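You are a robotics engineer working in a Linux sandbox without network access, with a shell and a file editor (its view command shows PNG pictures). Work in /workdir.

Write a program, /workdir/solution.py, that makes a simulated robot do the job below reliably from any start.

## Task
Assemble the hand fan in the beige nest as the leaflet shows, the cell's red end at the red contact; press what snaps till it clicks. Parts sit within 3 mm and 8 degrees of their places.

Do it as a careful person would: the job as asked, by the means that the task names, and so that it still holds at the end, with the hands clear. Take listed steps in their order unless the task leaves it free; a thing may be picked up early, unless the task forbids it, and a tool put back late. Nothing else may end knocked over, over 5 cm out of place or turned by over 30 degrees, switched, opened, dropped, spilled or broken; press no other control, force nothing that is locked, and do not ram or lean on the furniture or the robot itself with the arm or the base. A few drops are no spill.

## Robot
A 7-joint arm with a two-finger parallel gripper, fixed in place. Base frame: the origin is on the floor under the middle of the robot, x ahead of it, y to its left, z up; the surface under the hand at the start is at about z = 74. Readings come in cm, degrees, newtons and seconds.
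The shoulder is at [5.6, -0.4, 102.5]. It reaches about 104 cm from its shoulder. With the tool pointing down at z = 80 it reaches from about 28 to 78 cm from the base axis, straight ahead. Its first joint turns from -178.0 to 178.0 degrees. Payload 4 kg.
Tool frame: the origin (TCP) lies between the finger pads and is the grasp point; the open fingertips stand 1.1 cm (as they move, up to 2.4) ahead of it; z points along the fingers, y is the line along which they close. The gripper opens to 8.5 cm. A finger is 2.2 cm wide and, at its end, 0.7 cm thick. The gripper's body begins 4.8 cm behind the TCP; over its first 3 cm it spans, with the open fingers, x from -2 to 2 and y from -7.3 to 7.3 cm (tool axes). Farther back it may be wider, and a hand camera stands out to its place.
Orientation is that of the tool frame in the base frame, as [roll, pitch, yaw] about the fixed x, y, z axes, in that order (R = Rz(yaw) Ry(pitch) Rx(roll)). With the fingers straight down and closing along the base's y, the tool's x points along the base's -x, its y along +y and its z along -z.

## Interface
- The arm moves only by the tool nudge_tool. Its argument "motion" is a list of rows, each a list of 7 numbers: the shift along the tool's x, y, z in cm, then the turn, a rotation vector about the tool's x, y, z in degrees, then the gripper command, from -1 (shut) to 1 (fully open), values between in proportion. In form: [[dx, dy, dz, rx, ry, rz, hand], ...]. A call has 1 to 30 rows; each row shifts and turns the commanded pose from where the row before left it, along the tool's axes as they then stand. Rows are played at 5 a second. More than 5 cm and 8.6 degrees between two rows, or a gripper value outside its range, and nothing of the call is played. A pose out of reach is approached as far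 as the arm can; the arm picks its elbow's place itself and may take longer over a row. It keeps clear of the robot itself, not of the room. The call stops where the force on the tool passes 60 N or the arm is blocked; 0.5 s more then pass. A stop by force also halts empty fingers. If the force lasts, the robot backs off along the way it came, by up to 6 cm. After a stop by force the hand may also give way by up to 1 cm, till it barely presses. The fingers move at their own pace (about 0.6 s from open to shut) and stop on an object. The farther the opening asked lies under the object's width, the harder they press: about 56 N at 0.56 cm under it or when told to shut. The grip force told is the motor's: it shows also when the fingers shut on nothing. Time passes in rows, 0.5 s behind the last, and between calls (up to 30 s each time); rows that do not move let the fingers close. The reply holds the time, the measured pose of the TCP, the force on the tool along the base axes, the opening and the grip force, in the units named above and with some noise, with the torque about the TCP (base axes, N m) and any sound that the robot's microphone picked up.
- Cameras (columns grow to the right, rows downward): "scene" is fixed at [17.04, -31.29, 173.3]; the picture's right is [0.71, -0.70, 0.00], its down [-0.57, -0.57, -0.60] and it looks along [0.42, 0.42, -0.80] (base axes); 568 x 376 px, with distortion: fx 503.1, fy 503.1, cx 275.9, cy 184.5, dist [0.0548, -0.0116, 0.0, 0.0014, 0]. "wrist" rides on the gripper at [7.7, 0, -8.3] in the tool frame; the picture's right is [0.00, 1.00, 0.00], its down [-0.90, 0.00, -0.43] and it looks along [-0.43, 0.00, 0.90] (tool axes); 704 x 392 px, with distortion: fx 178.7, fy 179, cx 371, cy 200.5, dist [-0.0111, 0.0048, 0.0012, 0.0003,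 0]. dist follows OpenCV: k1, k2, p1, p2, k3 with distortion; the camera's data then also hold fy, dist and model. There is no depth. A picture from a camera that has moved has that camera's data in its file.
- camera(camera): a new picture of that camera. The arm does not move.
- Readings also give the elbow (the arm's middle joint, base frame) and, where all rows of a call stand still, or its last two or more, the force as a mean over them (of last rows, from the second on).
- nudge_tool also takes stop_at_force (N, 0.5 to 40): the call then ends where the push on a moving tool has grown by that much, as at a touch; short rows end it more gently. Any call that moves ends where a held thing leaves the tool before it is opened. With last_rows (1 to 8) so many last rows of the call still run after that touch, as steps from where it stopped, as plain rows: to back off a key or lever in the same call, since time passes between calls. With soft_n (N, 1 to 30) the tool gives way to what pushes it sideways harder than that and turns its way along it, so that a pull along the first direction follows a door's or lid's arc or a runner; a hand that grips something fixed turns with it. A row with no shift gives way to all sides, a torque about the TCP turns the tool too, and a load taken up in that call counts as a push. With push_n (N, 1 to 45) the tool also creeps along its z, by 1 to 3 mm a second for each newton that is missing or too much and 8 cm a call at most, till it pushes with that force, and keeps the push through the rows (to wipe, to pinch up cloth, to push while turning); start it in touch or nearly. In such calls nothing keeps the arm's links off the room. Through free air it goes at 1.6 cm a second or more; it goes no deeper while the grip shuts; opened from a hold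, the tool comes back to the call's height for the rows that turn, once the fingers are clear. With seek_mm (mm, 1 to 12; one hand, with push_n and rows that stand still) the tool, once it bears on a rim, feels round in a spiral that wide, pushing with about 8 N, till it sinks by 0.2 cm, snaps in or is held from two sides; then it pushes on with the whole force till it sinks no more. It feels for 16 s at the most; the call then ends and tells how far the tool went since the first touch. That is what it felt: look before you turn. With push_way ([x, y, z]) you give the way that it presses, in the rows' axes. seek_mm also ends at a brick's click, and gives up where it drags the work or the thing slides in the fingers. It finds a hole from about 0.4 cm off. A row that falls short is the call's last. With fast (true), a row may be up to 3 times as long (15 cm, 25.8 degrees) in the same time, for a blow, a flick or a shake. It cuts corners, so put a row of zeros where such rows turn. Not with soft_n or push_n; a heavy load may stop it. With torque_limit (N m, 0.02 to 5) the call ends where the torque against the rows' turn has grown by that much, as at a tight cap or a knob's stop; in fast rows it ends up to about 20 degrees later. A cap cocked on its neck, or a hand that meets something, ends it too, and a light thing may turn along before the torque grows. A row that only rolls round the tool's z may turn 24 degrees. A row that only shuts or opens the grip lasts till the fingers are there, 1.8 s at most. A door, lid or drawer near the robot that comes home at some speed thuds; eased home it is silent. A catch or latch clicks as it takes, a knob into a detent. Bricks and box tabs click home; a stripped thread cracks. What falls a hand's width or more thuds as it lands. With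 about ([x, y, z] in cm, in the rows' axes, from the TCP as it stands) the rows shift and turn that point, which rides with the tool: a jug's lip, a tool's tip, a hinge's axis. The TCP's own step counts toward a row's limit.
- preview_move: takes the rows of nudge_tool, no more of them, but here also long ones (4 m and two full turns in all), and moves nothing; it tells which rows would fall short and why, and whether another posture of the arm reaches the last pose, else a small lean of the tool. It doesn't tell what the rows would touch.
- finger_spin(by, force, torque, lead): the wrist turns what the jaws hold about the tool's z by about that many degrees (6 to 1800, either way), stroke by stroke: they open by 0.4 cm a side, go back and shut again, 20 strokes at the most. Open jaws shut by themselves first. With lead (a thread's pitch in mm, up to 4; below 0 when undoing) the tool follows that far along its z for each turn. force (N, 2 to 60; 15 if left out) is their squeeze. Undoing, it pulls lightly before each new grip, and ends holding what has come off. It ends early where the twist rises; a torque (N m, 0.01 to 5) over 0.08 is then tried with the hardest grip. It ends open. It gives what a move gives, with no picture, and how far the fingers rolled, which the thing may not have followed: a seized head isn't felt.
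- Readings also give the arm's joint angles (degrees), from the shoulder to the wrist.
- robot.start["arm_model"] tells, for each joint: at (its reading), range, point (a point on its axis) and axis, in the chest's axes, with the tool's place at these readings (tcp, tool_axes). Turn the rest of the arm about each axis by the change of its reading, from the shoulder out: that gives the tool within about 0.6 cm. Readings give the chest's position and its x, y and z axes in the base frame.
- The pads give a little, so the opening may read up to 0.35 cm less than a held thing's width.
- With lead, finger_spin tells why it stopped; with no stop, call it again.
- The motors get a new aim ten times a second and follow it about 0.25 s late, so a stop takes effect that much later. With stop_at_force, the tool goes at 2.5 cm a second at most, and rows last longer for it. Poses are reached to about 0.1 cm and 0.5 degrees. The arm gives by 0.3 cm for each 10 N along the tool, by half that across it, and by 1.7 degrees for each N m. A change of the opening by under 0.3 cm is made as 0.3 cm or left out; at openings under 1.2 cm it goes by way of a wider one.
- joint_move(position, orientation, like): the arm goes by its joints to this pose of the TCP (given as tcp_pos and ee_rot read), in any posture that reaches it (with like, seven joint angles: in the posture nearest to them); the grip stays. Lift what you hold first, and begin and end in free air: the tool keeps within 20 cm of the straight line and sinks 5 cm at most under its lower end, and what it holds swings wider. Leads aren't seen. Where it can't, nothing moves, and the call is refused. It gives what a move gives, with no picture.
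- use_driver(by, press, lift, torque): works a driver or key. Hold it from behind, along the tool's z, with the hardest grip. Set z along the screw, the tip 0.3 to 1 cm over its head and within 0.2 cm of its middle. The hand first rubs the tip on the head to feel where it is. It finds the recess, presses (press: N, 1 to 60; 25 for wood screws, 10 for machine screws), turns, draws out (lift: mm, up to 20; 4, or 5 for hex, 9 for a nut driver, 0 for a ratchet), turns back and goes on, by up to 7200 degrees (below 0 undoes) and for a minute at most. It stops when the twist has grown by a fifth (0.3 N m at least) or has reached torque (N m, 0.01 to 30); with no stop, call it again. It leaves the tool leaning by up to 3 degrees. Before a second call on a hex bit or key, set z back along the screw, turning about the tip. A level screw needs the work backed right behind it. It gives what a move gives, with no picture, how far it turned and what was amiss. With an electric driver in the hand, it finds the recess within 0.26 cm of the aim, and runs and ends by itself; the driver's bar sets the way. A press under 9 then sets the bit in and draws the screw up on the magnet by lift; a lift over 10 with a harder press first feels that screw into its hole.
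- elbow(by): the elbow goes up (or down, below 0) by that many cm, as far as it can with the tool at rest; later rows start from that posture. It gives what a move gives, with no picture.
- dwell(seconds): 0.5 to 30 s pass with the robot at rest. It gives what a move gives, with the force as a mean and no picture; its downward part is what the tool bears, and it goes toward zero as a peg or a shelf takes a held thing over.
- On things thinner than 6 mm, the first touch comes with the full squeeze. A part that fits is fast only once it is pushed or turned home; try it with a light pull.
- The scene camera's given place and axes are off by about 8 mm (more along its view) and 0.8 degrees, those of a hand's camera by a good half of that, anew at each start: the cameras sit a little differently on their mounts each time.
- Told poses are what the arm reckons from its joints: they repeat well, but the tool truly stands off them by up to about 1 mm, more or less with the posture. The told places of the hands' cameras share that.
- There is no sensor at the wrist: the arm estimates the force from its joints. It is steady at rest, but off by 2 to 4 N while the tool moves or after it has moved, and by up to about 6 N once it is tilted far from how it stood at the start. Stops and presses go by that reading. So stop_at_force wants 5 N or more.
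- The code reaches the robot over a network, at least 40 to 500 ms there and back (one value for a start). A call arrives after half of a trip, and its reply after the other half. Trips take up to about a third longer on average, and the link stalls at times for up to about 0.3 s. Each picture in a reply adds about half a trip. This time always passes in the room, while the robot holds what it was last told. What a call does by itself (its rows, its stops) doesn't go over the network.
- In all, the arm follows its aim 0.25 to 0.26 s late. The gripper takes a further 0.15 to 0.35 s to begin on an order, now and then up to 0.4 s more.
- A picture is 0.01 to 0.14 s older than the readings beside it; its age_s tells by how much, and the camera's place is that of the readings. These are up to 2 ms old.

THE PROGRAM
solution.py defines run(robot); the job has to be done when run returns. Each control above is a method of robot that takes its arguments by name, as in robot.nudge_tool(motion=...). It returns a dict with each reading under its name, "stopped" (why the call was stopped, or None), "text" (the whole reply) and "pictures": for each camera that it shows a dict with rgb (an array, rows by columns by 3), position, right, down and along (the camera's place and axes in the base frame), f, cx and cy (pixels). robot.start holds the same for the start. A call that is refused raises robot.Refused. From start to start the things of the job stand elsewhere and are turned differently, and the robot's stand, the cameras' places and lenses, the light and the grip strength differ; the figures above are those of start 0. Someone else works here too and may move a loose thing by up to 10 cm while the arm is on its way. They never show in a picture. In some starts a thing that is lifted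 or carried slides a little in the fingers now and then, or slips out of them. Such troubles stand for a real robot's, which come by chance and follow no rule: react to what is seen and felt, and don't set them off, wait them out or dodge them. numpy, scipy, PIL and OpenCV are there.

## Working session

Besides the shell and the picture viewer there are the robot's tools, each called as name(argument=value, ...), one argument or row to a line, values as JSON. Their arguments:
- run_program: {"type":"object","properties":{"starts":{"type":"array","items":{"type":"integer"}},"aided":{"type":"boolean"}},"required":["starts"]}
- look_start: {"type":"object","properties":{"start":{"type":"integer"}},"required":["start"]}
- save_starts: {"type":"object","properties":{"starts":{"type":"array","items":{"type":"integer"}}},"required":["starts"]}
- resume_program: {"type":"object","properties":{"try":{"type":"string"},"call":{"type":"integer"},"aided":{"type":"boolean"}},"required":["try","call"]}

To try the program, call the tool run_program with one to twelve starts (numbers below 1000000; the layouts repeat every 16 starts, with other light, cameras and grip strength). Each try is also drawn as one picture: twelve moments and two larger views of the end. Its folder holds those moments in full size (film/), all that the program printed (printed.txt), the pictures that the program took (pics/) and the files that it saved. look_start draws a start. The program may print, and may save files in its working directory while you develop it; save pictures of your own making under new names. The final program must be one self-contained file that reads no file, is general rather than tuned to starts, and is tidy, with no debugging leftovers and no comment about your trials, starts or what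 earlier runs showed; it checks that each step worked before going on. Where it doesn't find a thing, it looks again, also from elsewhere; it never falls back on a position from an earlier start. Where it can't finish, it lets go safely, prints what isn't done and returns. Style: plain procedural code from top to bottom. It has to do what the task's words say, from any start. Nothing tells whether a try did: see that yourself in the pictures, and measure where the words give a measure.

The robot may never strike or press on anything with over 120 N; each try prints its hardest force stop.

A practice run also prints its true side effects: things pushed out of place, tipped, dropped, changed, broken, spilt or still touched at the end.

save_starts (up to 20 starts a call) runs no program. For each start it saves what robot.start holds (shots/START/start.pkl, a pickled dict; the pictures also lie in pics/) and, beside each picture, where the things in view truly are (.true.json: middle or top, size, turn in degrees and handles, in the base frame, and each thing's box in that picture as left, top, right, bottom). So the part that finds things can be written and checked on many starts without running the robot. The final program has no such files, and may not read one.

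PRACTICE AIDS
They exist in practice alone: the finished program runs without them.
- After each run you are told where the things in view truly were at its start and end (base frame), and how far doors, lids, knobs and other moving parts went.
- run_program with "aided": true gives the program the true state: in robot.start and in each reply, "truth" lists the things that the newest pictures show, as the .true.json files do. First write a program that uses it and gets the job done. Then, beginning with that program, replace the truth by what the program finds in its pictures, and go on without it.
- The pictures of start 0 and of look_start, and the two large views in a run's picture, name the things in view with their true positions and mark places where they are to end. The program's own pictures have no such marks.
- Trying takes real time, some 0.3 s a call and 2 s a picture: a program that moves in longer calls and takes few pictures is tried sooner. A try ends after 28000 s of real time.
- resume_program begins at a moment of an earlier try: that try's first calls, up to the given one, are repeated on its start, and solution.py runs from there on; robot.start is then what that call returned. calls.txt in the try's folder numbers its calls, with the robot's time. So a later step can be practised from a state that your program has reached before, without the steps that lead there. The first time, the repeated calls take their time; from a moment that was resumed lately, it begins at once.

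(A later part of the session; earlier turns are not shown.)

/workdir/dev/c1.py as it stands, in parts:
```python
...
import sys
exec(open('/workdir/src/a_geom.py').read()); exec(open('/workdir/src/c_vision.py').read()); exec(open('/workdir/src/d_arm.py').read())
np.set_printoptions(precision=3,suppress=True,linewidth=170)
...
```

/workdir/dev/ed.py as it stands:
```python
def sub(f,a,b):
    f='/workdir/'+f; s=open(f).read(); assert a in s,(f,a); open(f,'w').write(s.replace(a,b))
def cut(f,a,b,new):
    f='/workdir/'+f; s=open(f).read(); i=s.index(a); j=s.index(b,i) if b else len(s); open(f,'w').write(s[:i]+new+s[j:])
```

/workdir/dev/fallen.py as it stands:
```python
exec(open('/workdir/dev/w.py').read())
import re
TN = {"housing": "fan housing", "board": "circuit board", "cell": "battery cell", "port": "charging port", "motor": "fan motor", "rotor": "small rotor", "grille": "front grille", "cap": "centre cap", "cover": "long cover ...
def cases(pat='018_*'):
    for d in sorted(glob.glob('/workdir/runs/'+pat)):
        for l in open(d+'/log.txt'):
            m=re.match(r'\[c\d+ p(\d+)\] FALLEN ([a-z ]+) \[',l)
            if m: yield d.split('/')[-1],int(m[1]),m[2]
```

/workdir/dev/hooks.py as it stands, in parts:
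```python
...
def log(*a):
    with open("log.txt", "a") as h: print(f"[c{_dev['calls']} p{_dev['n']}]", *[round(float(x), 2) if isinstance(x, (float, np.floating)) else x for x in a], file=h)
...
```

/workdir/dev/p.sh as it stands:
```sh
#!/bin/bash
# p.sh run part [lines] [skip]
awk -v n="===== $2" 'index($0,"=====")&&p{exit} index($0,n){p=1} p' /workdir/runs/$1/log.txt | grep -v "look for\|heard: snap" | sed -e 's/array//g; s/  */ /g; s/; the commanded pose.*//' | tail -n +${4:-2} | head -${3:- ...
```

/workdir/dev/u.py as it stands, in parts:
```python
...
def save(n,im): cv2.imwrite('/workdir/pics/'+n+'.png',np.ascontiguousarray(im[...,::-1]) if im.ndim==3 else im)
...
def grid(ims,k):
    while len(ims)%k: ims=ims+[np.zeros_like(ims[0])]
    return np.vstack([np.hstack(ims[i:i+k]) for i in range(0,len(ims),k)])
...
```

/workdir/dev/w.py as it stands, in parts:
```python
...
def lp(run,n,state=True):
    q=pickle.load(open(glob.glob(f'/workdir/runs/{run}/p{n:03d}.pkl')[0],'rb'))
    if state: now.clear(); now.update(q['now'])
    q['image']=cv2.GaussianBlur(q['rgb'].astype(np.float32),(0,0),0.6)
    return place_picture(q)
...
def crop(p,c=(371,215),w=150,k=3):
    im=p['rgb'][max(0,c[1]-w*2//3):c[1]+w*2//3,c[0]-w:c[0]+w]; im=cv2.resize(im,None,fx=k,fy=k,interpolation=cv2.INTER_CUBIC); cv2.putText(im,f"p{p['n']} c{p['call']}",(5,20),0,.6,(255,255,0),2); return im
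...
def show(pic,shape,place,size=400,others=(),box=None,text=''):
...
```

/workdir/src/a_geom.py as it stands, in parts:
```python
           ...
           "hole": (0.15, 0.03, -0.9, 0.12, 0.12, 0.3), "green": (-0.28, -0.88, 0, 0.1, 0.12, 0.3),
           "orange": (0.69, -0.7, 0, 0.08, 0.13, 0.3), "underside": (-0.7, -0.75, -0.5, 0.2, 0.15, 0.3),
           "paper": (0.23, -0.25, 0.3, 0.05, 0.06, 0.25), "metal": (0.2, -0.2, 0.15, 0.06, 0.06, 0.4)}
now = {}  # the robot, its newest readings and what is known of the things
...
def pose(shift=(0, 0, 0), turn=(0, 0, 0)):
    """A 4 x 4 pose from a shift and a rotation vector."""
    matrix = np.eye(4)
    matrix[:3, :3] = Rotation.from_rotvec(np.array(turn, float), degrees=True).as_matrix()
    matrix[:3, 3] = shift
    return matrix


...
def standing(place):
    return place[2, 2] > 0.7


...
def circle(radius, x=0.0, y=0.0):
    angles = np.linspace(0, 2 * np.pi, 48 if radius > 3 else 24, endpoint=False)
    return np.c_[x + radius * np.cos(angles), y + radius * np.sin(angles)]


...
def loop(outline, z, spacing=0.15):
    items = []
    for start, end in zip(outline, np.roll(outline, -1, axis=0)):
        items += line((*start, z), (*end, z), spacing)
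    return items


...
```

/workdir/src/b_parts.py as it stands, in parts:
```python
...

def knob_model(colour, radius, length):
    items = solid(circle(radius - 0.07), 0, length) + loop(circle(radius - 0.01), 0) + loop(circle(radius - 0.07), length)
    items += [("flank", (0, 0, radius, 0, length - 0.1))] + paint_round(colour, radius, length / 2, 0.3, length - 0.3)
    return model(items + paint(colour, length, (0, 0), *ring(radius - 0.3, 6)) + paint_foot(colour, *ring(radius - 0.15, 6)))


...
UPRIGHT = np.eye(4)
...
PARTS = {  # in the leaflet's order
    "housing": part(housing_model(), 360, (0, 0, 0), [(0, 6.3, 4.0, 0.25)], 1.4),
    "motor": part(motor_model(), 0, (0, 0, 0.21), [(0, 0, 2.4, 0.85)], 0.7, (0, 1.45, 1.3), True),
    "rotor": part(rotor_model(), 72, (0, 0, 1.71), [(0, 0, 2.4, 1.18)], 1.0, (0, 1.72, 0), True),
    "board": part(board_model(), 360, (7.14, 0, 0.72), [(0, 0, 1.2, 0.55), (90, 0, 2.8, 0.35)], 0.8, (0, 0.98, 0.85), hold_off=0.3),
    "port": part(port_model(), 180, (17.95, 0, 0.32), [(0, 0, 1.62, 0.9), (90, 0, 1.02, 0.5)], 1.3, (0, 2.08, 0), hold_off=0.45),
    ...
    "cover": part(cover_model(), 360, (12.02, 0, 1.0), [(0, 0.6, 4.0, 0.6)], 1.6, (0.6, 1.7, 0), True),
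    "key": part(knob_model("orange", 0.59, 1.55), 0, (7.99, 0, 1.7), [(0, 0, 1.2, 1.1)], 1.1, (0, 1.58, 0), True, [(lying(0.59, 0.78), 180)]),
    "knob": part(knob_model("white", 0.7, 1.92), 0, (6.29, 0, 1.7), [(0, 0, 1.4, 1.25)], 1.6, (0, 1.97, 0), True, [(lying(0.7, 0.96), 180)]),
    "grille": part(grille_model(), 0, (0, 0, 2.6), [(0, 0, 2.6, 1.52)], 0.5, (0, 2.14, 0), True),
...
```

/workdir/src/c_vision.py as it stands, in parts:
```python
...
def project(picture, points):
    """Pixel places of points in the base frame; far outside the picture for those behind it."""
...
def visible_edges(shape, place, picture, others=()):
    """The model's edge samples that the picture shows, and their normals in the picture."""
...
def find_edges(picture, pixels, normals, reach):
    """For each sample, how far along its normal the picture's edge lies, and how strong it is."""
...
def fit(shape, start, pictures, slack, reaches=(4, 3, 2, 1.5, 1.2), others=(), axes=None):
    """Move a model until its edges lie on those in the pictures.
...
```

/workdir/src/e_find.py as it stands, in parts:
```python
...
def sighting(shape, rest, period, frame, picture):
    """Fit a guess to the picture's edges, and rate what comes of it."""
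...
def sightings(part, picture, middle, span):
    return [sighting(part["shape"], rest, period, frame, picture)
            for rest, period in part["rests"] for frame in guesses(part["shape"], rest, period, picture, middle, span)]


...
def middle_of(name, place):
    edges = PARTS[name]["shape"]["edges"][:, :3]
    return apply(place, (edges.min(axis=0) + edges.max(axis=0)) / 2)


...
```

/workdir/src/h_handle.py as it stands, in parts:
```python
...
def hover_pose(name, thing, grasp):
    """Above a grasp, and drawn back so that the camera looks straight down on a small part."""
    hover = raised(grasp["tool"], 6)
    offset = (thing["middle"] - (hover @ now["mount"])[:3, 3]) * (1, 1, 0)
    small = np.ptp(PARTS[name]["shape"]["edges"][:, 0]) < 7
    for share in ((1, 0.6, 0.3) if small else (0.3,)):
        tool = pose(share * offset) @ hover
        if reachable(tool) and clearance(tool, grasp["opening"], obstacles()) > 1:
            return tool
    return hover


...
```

```bash
cd /workdir && cat > /tmp/a.py <<'E'
exec(open('/workdir/dev/fallen.py').read())
ims=[]
for n in (61,70,75):
    p=lp('020_start32',n); c=np.array(p['truth']['power key']['centre']); px=project(p,c).astype(int); print(n,px,now['table colour'])
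    ims.append(cv2.resize(p['rgb'],None,fx=.7,fy=.7)); 
    l=np.log((p['image']+12)/(now['table colour']+12))[px[1]-2:px[1]+3,px[0]-2:px[0]+3].reshape(-1,3); print(p['image'][px[1],px[0]],np.median(np.c_[l[:,0]-l[:,1],l[:,2]-l[:,1],l.mean(1)],0))
    print([(round(s['quality'],2),standing(s['rest']),middle_of('key',s['place']).round(1)) for s in sightings(PARTS['key'],p,p['pose'][:2,3],20)])
    ims.append(cv2.resize(crop(p,tuple(px),36,5),(ims[-1].shape[1],ims[-1].shape[0])))
save('t',grid(ims,2))
E
python3 /tmp/a.py
```

```text
61 [395 266] [113.14  143.318 168.822]
[111.216  82.343  60.336] [ 0.483 -0.418 -0.477]
[]
70 [379 107] [107.968 137.883 162.532]
[252.536 164.53  102.625] [ 0.658 -0.654  0.117]
[(np.float64(0.3), np.True_, array([52. , -6.3, 74.8])), (np.float64(0.78), np.False_, array([52. , -6.6, 74.6]))]
75 [379 107] [106.499 134.568 158.289]
[254.888 186.712 132.544] [ 0.512 -0.479  0.31 ]
[(np.float64(0.19), np.True_, array([52.5, -3.3, 74.8])), (np.float64(0.14), np.False_, array([52.6, -3.5, 74.6]))]
```

View /workdir/pics/t.png

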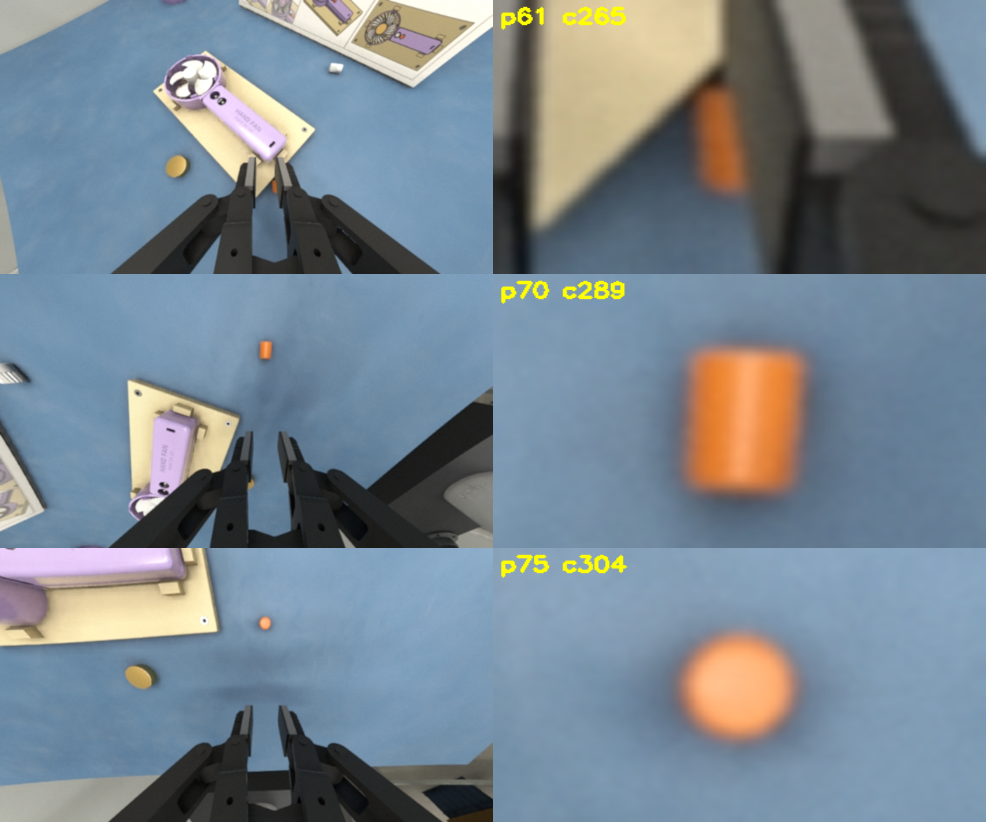

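```bash
cd /workdir && cat > /tmp/a.py <<'E'
exec(open('/workdir/dev/fallen.py').read())
ims=[]
L=[]
for d in sorted(glob.glob('runs/020_*')+glob.glob('runs/017_*')):
    for l in open(d+'/log.txt'):
        m=re.match(r'\[c\d+ p(\d+)\] seen (key|knob) .*tilt 0',l)
        if m: L.append((d[5:],int(m[1]),m[2]))
for run,n,name in L:
    p=lp(run,n); c=np.array(p['truth'][TN[name]]['centre']); sh=PARTS[name]['shape']; old=now['things'].get(name)
    if not old: continue
    place,share=fit(sh,old['place'],[p],(0.4,0.4,0,0,0,0),(3,2,1.5,1.2)); s=sighting(sh,UPRIGHT,0,old['place'],p)
    pts,px,nm=visible_edges(sh,place,p); off,st=find_edges(p,px,nm,2)
    print(run[-2:],n,name,'q %.2f share %.2f'%(s['quality'],share),'off',np.median(off).round(2),'d',(place[:2,3]-c[:2]).round(2))
    ims.append(show(p,sh,place,160))
save('t',grid(ims,8))
E
python3 /tmp/a.py
```

```text
17 74 key q 0.79 share 0.81 off 0.42 d [-0.02  0.15]
17 86 knob q 0.99 share 1.00 off 0.27 d [-0.08  0.14]
17 97 knob q 1.00 share 1.00 off 0.28 d [-0.08  0.12]
19 58 key q 0.60 share 0.62 off 0.52 d [ 0.12 -0.02]
19 70 knob q 0.82 share 0.82 off 0.19 d [ 0.11 -0.02]
21 64 key q 0.60 share 0.97 off 0.41 d [0.06 0.03]
21 76 knob q 0.97 share 1.00 off 0.2 d [-0.01  0.03]
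32 75 key q 0.21 share 0.61 off 0.51 d [-0.    0.07]
32 94 key q 0.19 share 0.58 off 0.43 d [0.04 0.06]
32 113 key q 0.21 share 0.66 off 0.48 d [ 0.05 -0.03]
36 64 key q 0.63 share 0.74 off 0.46 d [0.02 0.08]
36 76 knob q 0.81 share 0.86 off 0.32 d [0.02 0.02]
38 58 key q 0.64 share 0.69 off 0.56 d [-0.09  0.  ]
38 70 knob q 0.93 share 0.94 off 0.3 d [-0.09 -0.  ]
39 64 key q 0.44 share 0.89 off 0.46 d [ 0.06 -0.04]
39 76 knob q 0.98 share 1.00 off 0.29 d [ 0.09 -0.09]
40 64 key q 0.57 share 0.58 off 0.69 d [0.05 0.08]
40 76 knob q 0.99 share 1.00 off 0.3 d [0.1  0.16]
41 83 key q 0.94 share 0.97 off 0.17 d [ 0.01 -0.06]
41 95 knob q 0.99 share 1.00 off 0.13 d [ 0.1 -0.1]
```

View /workdir/pics/t.png

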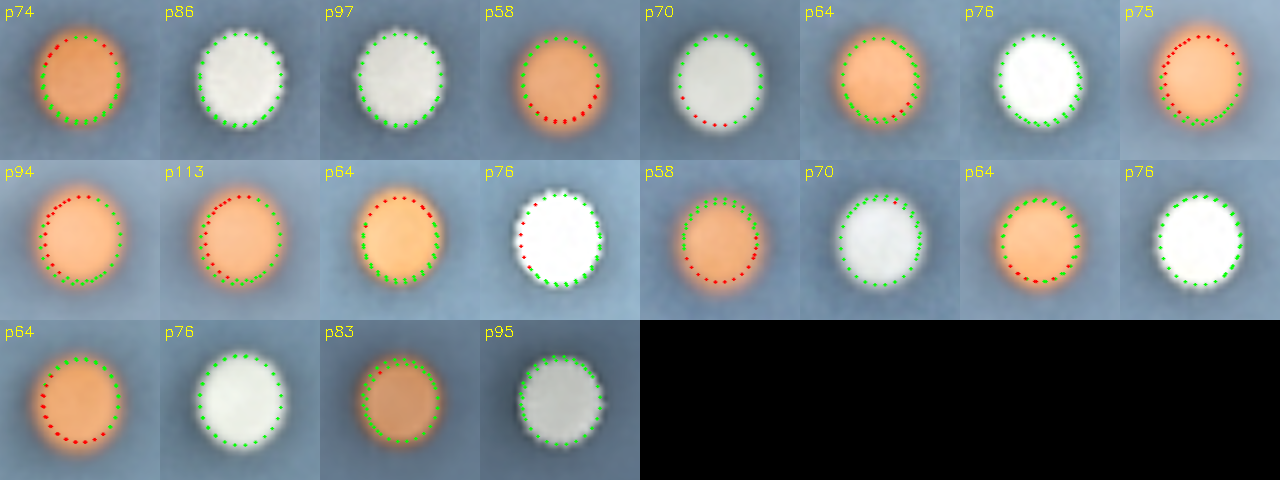

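```bash
cd /workdir && cat > /tmp/e.py <<'E'
exec(open('dev/ed.py').read())
sub('src/a_geom.py','"orange": (0.69, -0.7, 0, 0.08, 0.13, 0.3)','"orange": (0.64, -0.63, 0.1, 0.1, 0.15, 0.33)')
sub('src/b_parts.py','loop(circle(radius - 0.07), length)','loop(circle(radius - bevel), length)')
sub('src/b_parts.py','def knob_model(colour, radius, length):','def knob_model(colour, radius, length, bevel):')
sub('src/b_parts.py','0.59, 1.55)','0.59, 1.55, 0.03)')
sub('src/b_parts.py','0.7, 1.92)','0.7, 1.92, 0.05)')
sub('src/h_handle.py','''            return tool
    return hover
''','''            return tool
    return grasp["tool"] @ pose((-1, 0, -7))
''')
E
python3 /tmp/e.py; python3 /tmp/a.py | grep key; ./mk.sh dev/hooks.py; dev/p.sh 020_start41 board 5
```

```text
17 74 key q 0.94 share 0.95 off 0.13 d [-0.    0.15]
19 58 key q 0.92 share 0.92 off 0.39 d [ 0.05 -0.01]
21 64 key q 0.93 share 0.97 off 0.04 d [0.06 0.02]
32 75 key q 0.75 share 0.95 off 0.23 d [0.05 0.1 ]
32 94 key q 0.83 share 0.97 off 0.3 d [0.07 0.1 ]
32 113 key q 0.77 share 0.92 off 0.17 d [0.08 0.01]
36 64 key q 0.97 share 0.98 off 0.17 d [0.03 0.06]
38 58 key q 0.94 share 0.95 off 0.25 d [-0.11 -0.  ]
39 64 key q 0.91 share 0.98 off 0.1 d [ 0.04 -0.03]
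40 64 key q 0.90 share 0.92 off 0.32 d [0.04 0.13]
41 83 key q 1.00 share 1.00 off -0.1 d [ 0.03 -0.05]
[c117 p33] seen board (True, 0.67, ([ 79.648, -21.001, 74.927]), ([-0.138, -0.014, 0. ])) TRUE [79.6, -20.9] foot 74.0 yaw 74.0 tilt 0
[c119 p33] take False 1.36 -105.88 [11.542 -3.284] miss 0.04
[c121 p34] gripped 0.72 0.0 0.39 [0.007 0.071] [0.045 0.513 3.421] [ 0. 0. -0.3]
[c125 p35] seen board (True, 0.7, ([ 79.901, -20.993, 74.927]), ([0.253, 0.008, 0. ])) TRUE [79.8, -21.0] foot 74.0 yaw 74.0 tilt 0
[c127 p35] take False 0.25 -15.77 [52.342 -2.31 ] miss 0.09
```

run_program(
  starts=[42,43,44,45,46,47,48,50],
  aided=true,
)

```text
start 42: the program ran to its end; ended at 471 s after 207 calls; force stops 0; side effects: none; picture: runs/021_start42/film.png
truly, at the start (base frame, cm): fan housing middle [43.4, 28.6, 75.5], turned 84.0 degrees; circuit board middle [70.1, -34.7, 74.9], turned 172.0 degrees; red contact middle [71.8, -12.2, 74.9], turned -45.0 degrees; black contact middle [62.7, -11.5, 74.9], turned -148.0 degrees; battery cell middle [59.2, -41.9, 74.9], turned 95.0 degrees; charging port middle [40.4, -20.5, 75.0], turned 41.0 degrees; fan motor middle [63.3, -30.6, 75.2], turned 73.0 degrees; small rotor middle [56.0, 13.4, 74.8], turned -80.0 degrees; front grille middle [87.7, 15.6, 75.0], turned -82.0 degrees; centre cap middle [71.0, 16.4, 74.6], turned -31.0 degrees; long cover middle [43.1, -38.1, 74.8], turned -67.0 degrees; speed knob middle [68.5, -28.2, 74.7], turned -115.0 degrees; power key middle [67.6, -3.1, 74.6], turned 12.0 degrees; leaflet middle [85.2, -13.3, 87.3], turned -93.0 degrees
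truly, at the end (base frame, cm): fan housing middle [53.7, -9.1, 76.7], turned -90.0 degrees; circuit board middle [70.1, -34.7, 74.9], turned 172.0 degrees; red contact middle [71.8, -12.2, 74.9], turned -45.0 degrees; black contact middle [62.7, -11.5, 74.9], turned -148.0 degrees; battery cell middle [59.2, -41.9, 74.9], turned 95.0 degrees; charging port middle [40.4, -20.5, 75.0], turned 41.0 degrees; fan motor middle [65.3, -11.0, 75.2], turned 148.0 degrees; small rotor middle [56.0, 13.4, 74.8], turned -80.0 degrees; front grille middle [87.7, 15.6, 75.0], turned -82.0 degrees; centre cap middle [71.0, 16.4, 74.6], turned -31.0 degrees; long cover middle [43.1, -38.1, 74.8], turned -67.0 degrees; speed knob middle [68.5, -28.2, 74.7], turned -115.0 degrees; power key middle [67.6, -3.1, 74.6], turned 12.0 degrees; leaflet middle [86.5, -12.5, 87.3], turned -93.0 degrees
FAILED motor
Not fitted: motor, rotor, board, port, black contact, red contact, cell, cover, key, knob, grille, cap

start 43: the program ran to its end; ended at 738 s after 392 calls; force stops 0; side effects: none; picture: runs/021_start43/film.png
truly, at the start (base frame, cm): fan housing middle [55.6, 47.5, 75.5], turned 76.0 degrees; circuit board middle [70.0, -11.5, 74.9], turned -177.0 degrees; red contact middle [73.7, 10.2, 74.9], turned -7.0 degrees; black contact middle [69.2, 3.5, 74.9], turned -32.0 degrees; battery cell middle [45.9, 3.5, 74.9], turned -78.0 degrees; charging port middle [53.0, -9.4, 75.0], turned 77.0 degrees; fan motor middle [66.7, 52.1, 75.2], turned -11.0 degrees; small rotor middle [70.4, 39.8, 74.8], turned -76.0 degrees; front grille middle [80.2, 58.8, 75.0], turned 28.0 degrees; centre cap middle [43.8, 18.0, 74.6], turned 143.0 degrees; long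 cover middle [56.5, -2.5, 74.8], turned 6.0 degrees; speed knob middle [78.6, 1.3, 74.7], turned -65.0 degrees; power key middle [73.5, -5.1, 74.6], turned -48.0 degrees
truly, at the end (base frame, cm): fan housing middle [58.8, 15.9, 76.7], turned -90.0 degrees; circuit board middle [58.8, 15.7, 76.8], turned -90.0 degrees; red contact middle [73.7, 10.2, 74.9], turned -7.0 degrees; black contact middle [67.5, -8.4, 74.3], turned 21.0 degrees; battery cell middle [45.9, 3.5, 74.9], turned -78.0 degrees; charging port middle [58.8, 4.8, 76.5], turned 90.0 degrees; fan motor middle [58.7, 22.9, 76.6], turned 39.0 degrees; small rotor middle [58.8, 23.0, 77.8], turned 0.0 degrees; front grille middle [80.2, 58.8, 75.0], turned 28.0 degrees; centre cap middle [43.8, 18.0, 74.6], turned 143.0 degrees; long cover middle [56.5, -2.5, 74.8], turned 6.0 degrees; speed knob middle [78.6, 1.3, 74.7], turned -65.0 degrees; power key middle [73.5, -5.1, 74.6], turned -48.0 degrees
FAILED black contact
Not fitted: black contact, red contact, cell, cover, key, knob, grille, cap

start 44: the program ran to its end; ended at 798 s after 414 calls; force stops 0; side effects: none; picture: runs/021_start44/film.png
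truly, at the start (base frame, cm): fan housing middle [39.6, 32.4, 75.5], turned 35.0 degrees; circuit board middle [61.9, -6.2, 74.9], turned -178.0 degrees; red contact middle [66.6, -2.2, 74.9], turned -48.0 degrees; black contact middle [70.4, -1.7, 74.9], turned -121.0 degrees; battery cell middle [64.5, -14.4, 74.9], turned 91.0 degrees; charging port middle [80.0, -27.8, 75.0], turned -74.0 degrees; fan motor middle [64.0, 3.8, 75.2], turned -31.0 degrees; small rotor middle [64.3, 30.7, 74.8], turned -76.0 degrees; front grille middle [66.5, 47.2, 75.0], turned -121.0 degrees; centre cap middle [71.2, 14.6, 74.6], turned 11.0 degrees; long cover middle [40.9, -10.2, 74.8], turned 139.0 degrees; speed knob middle [50.7, -7.9, 74.7], turned -22.0 degrees; power key middle [61.9, 13.4, 74.6], turned 131.0 degrees
truly, at the end (base frame, cm): fan housing middle [53.8, 10.8, 76.7], turned -90.0 degrees; small rotor middle [53.8, 17.9, 77.8], turned -13.0 degrees; front grille middle [53.7, 17.8, 78.9], turned -74.0 degrees; centre cap middle [53.7, 17.8, 79.6], turned 80.0 degrees; long cover middle [53.8, 5.8, 77.1], turned -90.0 degrees; speed knob middle [53.7, 11.5, 77.9], turned 76.0 degrees; power key middle [53.7, 9.8, 77.7], turned 172.0 degrees; leaflet middle [86.7, 11.0, 87.3], turned -90.0 degrees
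The fan is assembled.

start 45: the program ran to its end; ended at 1004 s after 474 calls; force stops 0; side effects: none; picture: runs/021_start45/film.png
truly, at the start (base frame, cm): fan housing middle [42.9, 27.8, 75.5], turned -72.0 degrees; circuit board middle [62.5, -51.6, 74.9], turned 157.0 degrees; red contact middle [77.1, -9.9, 74.9], turned -28.0 degrees; black contact middle [69.0, -14.7, 74.9], turned 103.0 degrees; battery cell middle [65.0, -28.9, 74.9], turned 120.0 degrees; charging port middle [74.1, -26.7, 75.0], turned -84.0 degrees; fan motor middle [67.1, -10.2, 75.2], turned 29.0 degrees; small rotor middle [64.9, 15.8, 74.8], turned 143.0 degrees; front grille middle [72.5, 41.3, 75.0], turned -142.0 degrees; centre cap middle [73.6, -20.6, 74.6], turned -57.0 degrees; long cover middle [47.1, -20.9, 74.8], turned -88.0 degrees; speed knob middle [45.4, -10.3, 74.7], turned 90.0 degrees; power key middle [57.7, -43.9, 74.6], turned 42.0 degrees
truly, at the end (base frame, cm): fan housing middle [58.7, -4.2, 76.7], turned -90.0 degrees; small rotor middle [58.8, 2.7, 77.8], turned -141.0 degrees; front grille middle [58.7, 2.8, 78.9], turned -82.0 degrees; centre cap middle [58.7, 2.8, 79.6], turned 51.0 degrees; long cover middle [58.8, -9.2, 77.1], turned -90.0 degrees; speed knob middle [58.7, -3.5, 77.9], turned 88.0 degrees; power key middle [58.7, -5.2, 77.7], turned 169.0 degrees; leaflet middle [91.7, -5.4, 87.3], turned -90.0 degrees
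The fan is assembled.

start 46: the program ran to its end; ended at 635 s after 376 calls; force stops 0; side effects: none; picture: runs/021_start46/film.png
truly, at the start (base frame, cm): fan housing middle [42.2, 42.1, 75.5], turned 143.0 degrees; circuit board middle [73.6, -2.9, 74.9], turned -170.0 degrees; red contact middle [71.0, 4.0, 74.9], turned 40.0 degrees; black contact middle [74.6, 8.2, 74.9], turned 101.0 degrees; battery cell middle [64.5, -10.2, 74.9], turned -79.0 degrees; charging port middle [44.3, -21.4, 75.0], turned 97.0 degrees; fan motor middle [42.8, 26.8, 75.2], turned 11.0 degrees; small rotor middle [62.5, 36.3, 74.8], turned -179.0 degrees; front grille middle [80.2, 43.7, 75.0], turned -52.0 degrees; centre cap middle [71.1, 14.7, 74.6], turned -174.0 degrees; long cover middle [47.1, 1.2, 74.8], turned -85.0 degrees; speed knob middle [68.9, -16.1, 74.7], turned 98.0 degrees; power key middle [57.7, -27.1, 74.6], turned -165.0 degrees
truly, at the end (base frame, cm): fan housing middle [58.8, 10.8, 76.7], turned -90.0 degrees; small rotor middle [58.9, 17.8, 77.8], turned -123.0 degrees; front grille middle [58.8, 17.8, 78.9], turned 8.0 degrees; centre cap middle [58.8, 17.8, 79.6], turned -97.0 degrees; long cover middle [58.8, 5.8, 77.1], turned -90.0 degrees; speed knob middle [58.8, 11.5, 77.9], turned -161.0 degrees; power key middle [58.8, 9.8, 77.7], turned 143.0 degrees; leaflet middle [91.7, 11.0, 87.3], turned -90.0 degrees
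The fan is assembled.

start 47: the program ran to its end; ended at 734 s after 430 calls; force stops 0; side effects: none; picture: runs/021_start47/film.png
truly, at the start (base frame, cm): fan housing middle [40.5, 30.9, 75.5], turned -126.0 degrees; circuit board middle [65.8, 9.6, 74.9], turned 102.0 degrees; red contact middle [61.9, -5.5, 74.9], turned -144.0 degrees; black contact middle [61.4, -18.1, 74.9], turned -94.0 degrees; battery cell middle [40.9, -15.7, 74.9], turned 132.0 degrees; charging port middle [63.9, 2.2, 75.0], turned 165.0 degrees; fan motor middle [78.3, 43.5, 75.2], turned -93.0 degrees; small rotor middle [68.2, 18.8, 74.8], turned 25.0 degrees; front grille middle [68.8, 35.4, 75.0], turned -83.0 degrees; centre cap middle [43.4, -3.2, 74.6], turned -61.0 degrees; long cover middle [63.1, -44.7, 74.8], turned 6.0 degrees; speed knob middle [55.9, -29.5, 74.7], turned 45.0 degrees; power key middle [55.8, -23.8, 74.6], turned -139.0 degrees
truly, at the end (base frame, cm): fan housing middle [53.7, 0.8, 76.7], turned -90.0 degrees; small rotor middle [53.6, 7.8, 77.8], turned 98.0 degrees; front grille middle [53.7, 7.8, 78.9], turned -15.0 degrees; centre cap middle [53.7, 7.8, 79.6], turned 34.0 degrees; long cover middle [53.7, -4.2, 77.1], turned -90.0 degrees; speed knob middle [53.8, 1.5, 77.9], turned 137.0 degrees; power key middle [53.8, -0.2, 77.7], turned 143.0 degrees; leaflet middle [86.7, 1.0, 87.3], turned -90.0 degrees
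The fan is assembled.

start 48: the program ran to its end; ended at 1147 s after 551 calls; force stops 0; side effects: none; picture: runs/021_start48/film.png
truly, at the start (base frame, cm): fan housing middle [54.1, 38.3, 75.5], turned 161.0 degrees; circuit board middle [40.1, -7.4, 74.9], turned 159.0 degrees; red contact middle [78.0, 2.2, 74.9], turned -122.0 degrees; black contact middle [72.0, -5.1, 74.9], turned 113.0 degrees; battery cell middle [67.1, -16.3, 74.9], turned -55.0 degrees; charging port middle [73.1, 15.2, 75.0], turned 93.0 degrees; fan motor middle [69.7, -0.1, 75.2], turned 57.0 degrees; small rotor middle [74.6, 23.3, 74.8], turned -70.0 degrees; front grille middle [76.0, 58.2, 75.0], turned -169.0 degrees; centre cap middle [47.1, 14.0, 74.6], turned 163.0 degrees; long cover middle [78.7, -21.4, 74.8], turned -37.0 degrees; speed knob middle [77.9, 6.6, 74.7], turned 117.0 degrees; power key middle [55.5, 1.0, 74.6], turned -135.0 degrees
truly, at the end (base frame, cm): fan housing middle [58.8, 15.8, 76.7], turned -90.0 degrees; small rotor middle [58.8, 22.9, 77.8], turned 2.0 degrees; front grille middle [58.7, 22.8, 78.9], turned -118.0 degrees; centre cap middle [58.7, 22.8, 79.6], turned -125.0 degrees; long cover middle [58.8, 10.8, 77.1], turned -90.0 degrees; speed knob middle [58.8, 16.5, 77.9], turned -168.0 degrees; power key middle [58.8, 14.8, 77.7], turned -57.0 degrees; leaflet middle [91.7, 16.0, 87.3], turned -90.0 degrees
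The fan is assembled.

start 50: the program ran to its end; ended at 724 s after 390 calls; force stops 0; side effects: none; picture: runs/021_start50/film.png
truly, at the start (base frame, cm): fan housing middle [48.5, 37.8, 75.5], turned -129.0 degrees; circuit board middle [66.4, -41.6, 74.9], turned -132.0 degrees; red contact middle [71.1, 2.4, 74.9], turned -5.0 degrees; black contact middle [56.9, -14.6, 74.9], turned -35.0 degrees; battery cell middle [64.8, -15.2, 74.9], turned 119.0 degrees; charging port middle [62.2, -35.1, 75.0], turned 147.0 degrees; fan motor middle [66.5, 5.8, 75.2], turned -58.0 degrees; small rotor middle [69.4, 21.7, 74.8], turned -102.0 degrees; front grille middle [82.0, 37.2, 75.0], turned -52.0 degrees; centre cap middle [56.5, 21.2, 74.6], turned 45.0 degrees; long cover middle [47.8, -29.2, 74.8], turned -80.0 degrees; speed knob middle [71.6, -1.7, 74.7], turned -159.0 degrees; power key middle [58.6, -45.7, 74.6], turned -75.0 degrees
truly, at the end (base frame, cm): fan housing middle [53.8, 0.8, 76.7], turned -90.0 degrees; small rotor middle [53.8, 7.9, 77.8], turned -32.0 degrees; front grille middle [53.7, 7.8, 78.9], turned 13.0 degrees; centre cap middle [53.7, 7.8, 79.6], turned 113.0 degrees; long cover middle [53.8, -4.2, 77.1], turned -90.0 degrees; speed knob middle [53.7, 1.6, 77.9], turned 168.0 degrees; power key middle [53.7, -0.1, 77.7], turned -171.0 degrees; leaflet middle [87.1, 0.5, 87.3], turned -90.0 degrees
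The fan is assembled.
```

```bash
cd /workdir; python3 dev/s.py 021 -q 5 | grep -v "^  motor.*held"| cut -c1-170; dev/p.sh 021_start42 motor 24; echo; dev/p.sh 021_start43 black 16
```

```text
021_start42 D motor
Not fitted: motor, rotor, board, port, black contact, red contact, cell, cover, key, knob, grille, cap | takes {'motor': 4}
  motor: [c64 p25] look near motor 0.66 True at [ 5.7 9. -0.3] tilt 141 TRUE d 0.1 tilt 138
  motor: [c64 p25] rescue {'cost': 137.88, 'width': 2.38, 'opening': 3.58, 'left': 60.0, 'room': 0.28}
  motor: [c87 p33] look near motor 0.66 False at [ 4.3 13.5 -0. ] tilt 0 TRUE d 0.1 tilt 0
  motor: [c104 p40] look near motor 0.57 True at [ 8.6 11.7 0. ] tilt 100 TRUE d 0.2 tilt 87
  motor: [c110 p43] look near motor 0.65 True at [20.2 22.9 0.4] tilt 24 TRUE d 16.0 tilt 87
021_start43 FAILED black contact
Not fitted: black contact, red contact, cell, cover, key, knob, grille, cap | takes {'motor': 2, 'rotor': 3, 'board': 2, 'black contact': 9}
  rotor: [c109 p35] look near rotor 0.94 False at [-11.9 -2.7 -0.2] tilt 0 TRUE d 0.3 tilt 0
  board: [c152 p46] look near board 0.68 False at [12.8 9.4 -0.2] tilt 0 TRUE d 0.2 tilt 0
  black contact: [c210 p61] look near black contact 0.85 True at [15.4 11.2 -0.9] tilt 88 TRUE d 0.1 tilt 90
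  black contact: [c210 p61] rescue {'cost': 98.7, 'width': 2.4, 'opening': 3.6, 'left': 30.0, 'room': 0.27}
  black contact: [c233 p69] look near black contact 0.77 True at [31.4 8.3 -0.8] tilt 88 TRUE d 0.2 tilt 90
021_start44 The fan is assembled. | takes {'port': 2}
  board: [c118 p34] look near board 0.78 True at [ 7.2 -0. 1.7] tilt 1 TRUE d 0.1 tilt 0
  grille: [c356 p90] look near grille 0.87 False at [-29.2 12.2 -0.1] tilt 0 TRUE d 0.1 tilt 0
021_start45 The fan is assembled. | takes {'board': 3, 'port': 2, 'red contact': 4, 'cap': 3}
  board: [c124 p36] look near board 0.85 False at [38.7 -9.2 -0.2] tilt 0 TRUE d 0.0 tilt 0
  red contact: [c215 p58] look near red contact 0.89 False at [24.6 -7.1 -0.2] tilt 0 TRUE d 0.1 tilt 0
  red contact: [c223 p60] held 0.73 [0.172 0.011] 0.27 err [-0.13 0.03 1.6 ] TRUE [0.06 0.01] foot 1.3 yaw 90.0 tilt 0
  red contact: [c236 p64] held 0.8 [0.169 0.005] 0.02 err [-0.13 0.04 1.58] TRUE [-0.04 0.01] foot 1.3 yaw 90.0 tilt 0
021_start46 The fan is assembled. | takes {}
021_start47 The fan is assembled. | takes {'motor': 2, 'black contact': 2, 'cover': 2}
  black contact: [c163 p44] look near black contact 0.88 False at [26.3 8.7 -0.2] tilt 0 TRUE d 0.1 tilt 0
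  cover: [c245 p61] !! nudged [-0. 0.11 0.38] F [-1.3, 1.3, 10.5] w 3.99 
  knob: [c332 p82] gripped 1.41 32.1 0.41 [ 0.042 -0.003] [0.232 0.05 3.576] [-0.3 0. 0. ]
  grille: [c366 p89] gripped 2.04 0.0 0.06 [-0.017 0.001] [-0.452 0.04 3.879] [0. 0. 0.]
  grille: [c370 p90] seen grille (True, 0.85, ([76.104, 29.99 , 75.08 ]), ([ 7.224, -5.215, 0. ])) TRUE [76.0, 30.2] foot 74.0 yaw -83.0 tilt 0
021_start48 The fan is assembled. | takes {'rotor': 2, 'board': 2, 'red contact': 3, 'cover': 3, 'key': 6}
  board: [c122 p36] look near board 0.79 False at [ 17.8 -10.3 -0.2] tilt 0 TRUE d 0.1 tilt 0
  red contact: [c199 p55] look near red contact 0.84 True at [21.9 17.9 -0.8] tilt 89 TRUE d 0.1 tilt 90
  red contact: [c199 p55] rescue {'cost': 37.14, 'width': 2.4, 'opening': 3.6, 'left': 0.0, 'room': 0.76}
  red contact: [c220 p63] look near red contact 0.96 False at [27.1 8.6 -0.2] tilt 0 TRUE d 0.1 tilt 0
021_start50 The fan is assembled. | takes {'board': 2}
  knob: [c289 p66] gripped 1.4 34.7 0.33 [-0.014 0.002] [-0.938 0.018 1.931] [-0.1 0. 0. ]
  cap: [c372 p85] gripped 3.28 38.2 0.37 [0.112 0.087] [0.137 0.08 2.659] [0. 0. 0.]
  cap: [c375 p86] held 0.96 [-0.129 -0.055] 0.0 err [ 0.12 -0.05 1.7 ] TRUE [ 0.1 -0.1] foot 1.6 yaw 113.0 tilt 0
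[c47 p18] seen motor (True, 0.75, ([ 63.207, -30.712, 75.15 ]), ([ 0.23 , -0.168, 0. ])) TRUE [63.3, -30.6] foot 74.0 yaw 73.0 tilt 0
[c49 p18] take True 1.42 -28.06 [-0. -0.] miss 0.13
[c51 p19] gripped 2.37 21.3 0.71 [0.096 0.117] [ 0.063 -0.008 3.132] [0. 0. 0.]
[c52 p19] !! stopped in row 19: the held thing left the tool
[c64 p25] look near motor 0.66 True at [ 5.7 9. -0.3] tilt 141 TRUE d 0.1 tilt 138
[c64 p25] rescue {'cost': 137.88, 'width': 2.38, 'opening': 3.58, 'left': 60.0, 'room': 0.28}
[c66 p25] take None 0.28 -90.81 [-16.19 23.379] miss 0.1
[c68 p26] gripped 2.37 23.9 0.53 [-0.156 -0.054] [-0.444 -0.094 1.833] [-0.1 -0. 0.2]
[c68 p26] lay at [67.134 -7.642 75.013] -98.0 [ -8.409 -59.493]
[c72 p27] laid [0.01 0.01 0.08]
[c87 p33] look near motor 0.66 False at [ 4.3 13.5 -0. ] tilt 0 TRUE d 0.1 tilt 0
[c89 p33] take True 0.43 -51.1 [-0. -0.] miss 0.04
[c91 p34] gripped 2.4 23.1 0.68 [ 0.071 -0.014] [ 0.064 -0.001 3.201] [0. 0. 0.]
[c92 p34] !! stopped in row 4: the held thing left the tool
[c104 p40] look near motor 0.57 True at [ 8.6 11.7 0. ] tilt 100 TRUE d 0.2 tilt 87
[c110 p43] look near motor 0.65 True at [20.2 22.9 0.4] tilt 24 TRUE d 16.0 tilt 87
[c110 p43] rescue None
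[c110 p43] !! drag None
[c122 p49] look near motor 0.51 False at [28.4 22.5 -0. ] tilt 0 TRUE d 22.4 tilt 87
[c128 p52] look near motor 0.56 True at [27.7 22.5 0.2] tilt 12 TRUE d 21.8 tilt 87
[c134 p55] look near motor 0.69 True at [30.7 22.5 0. ] tilt 158 TRUE d 24.5 tilt 87
[c134 p55] rescue {'cost': 131.9, 'width': 2.38, 'opening': 3.58, 'left': 60.0, 'room': 0.26}
[c136 p55] take None 0.26 -155.55 [31.625 24.709] miss 0.09
[c138 p56] gripped 1.92 0.0 0.08 [0.002 0. ] [-0.726 -0.049 1.577] [-0. -0. -0.]

[c193 p54] seen black contact (True, 0.83, ([69.341, 3.552, 74.955]), ([0.121, 0.029, 0. ])) TRUE [69.2, 3.5] foot 74.0 yaw -32.0 tilt 0
[c195 p54] take True 1.41 -32.14 [-0. -0.] miss 0.05
[c197 p55] gripped 2.4 26.5 0.81 [-0.015 0.072] [0.006 0.055 3.58 ] [ 0. 0. -0.2]
[c198 p55] !! stopped in row 9: the held thing left the tool
[c210 p61] look near black contact 0.85 True at [15.4 11.2 -0.9] tilt 88 TRUE d 0.1 tilt 90
[c210 p61] rescue {'cost': 98.7, 'width': 2.4, 'opening': 3.6, 'left': 30.0, 'room': 0.27}
[c212 p61] take None 0.27 -31.19 [ 0.755 -1.652] miss 0.04
[c214 p62] gripped 2.4 27.1 0.68 [0.03 0.053] [-1.033 0.042 2.391] [0.1 0. 0. ]
[c214 p62] lay at [66.553 -8.805 74.177] 22.0 [55.796 22.137]
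[c218 p63] laid [-0.01 -0.01 0.16]
[c233 p69] look near black contact 0.77 True at [31.4 8.3 -0.8] tilt 88 TRUE d 0.2 tilt 90
[c233 p69] rescue {'cost': 67.09, 'width': 2.4, 'opening': 3.6, 'left': 20.0, 'room': 1.82}
[c235 p69] take None 1.82 21.89 [-7.922 -2.541] miss 0.06
[c237 p70] gripped 2.4 26.8 0.82 [0.019 0.088] [-0.941 0.042 2.624] [ 0.6 -0. -0. ]
[c237 p70] lay at [66.694 -8.751 74.121] 22.0 [55.637 22.564]
[c241 p71] laid [0.02 0.03 0.02]
```

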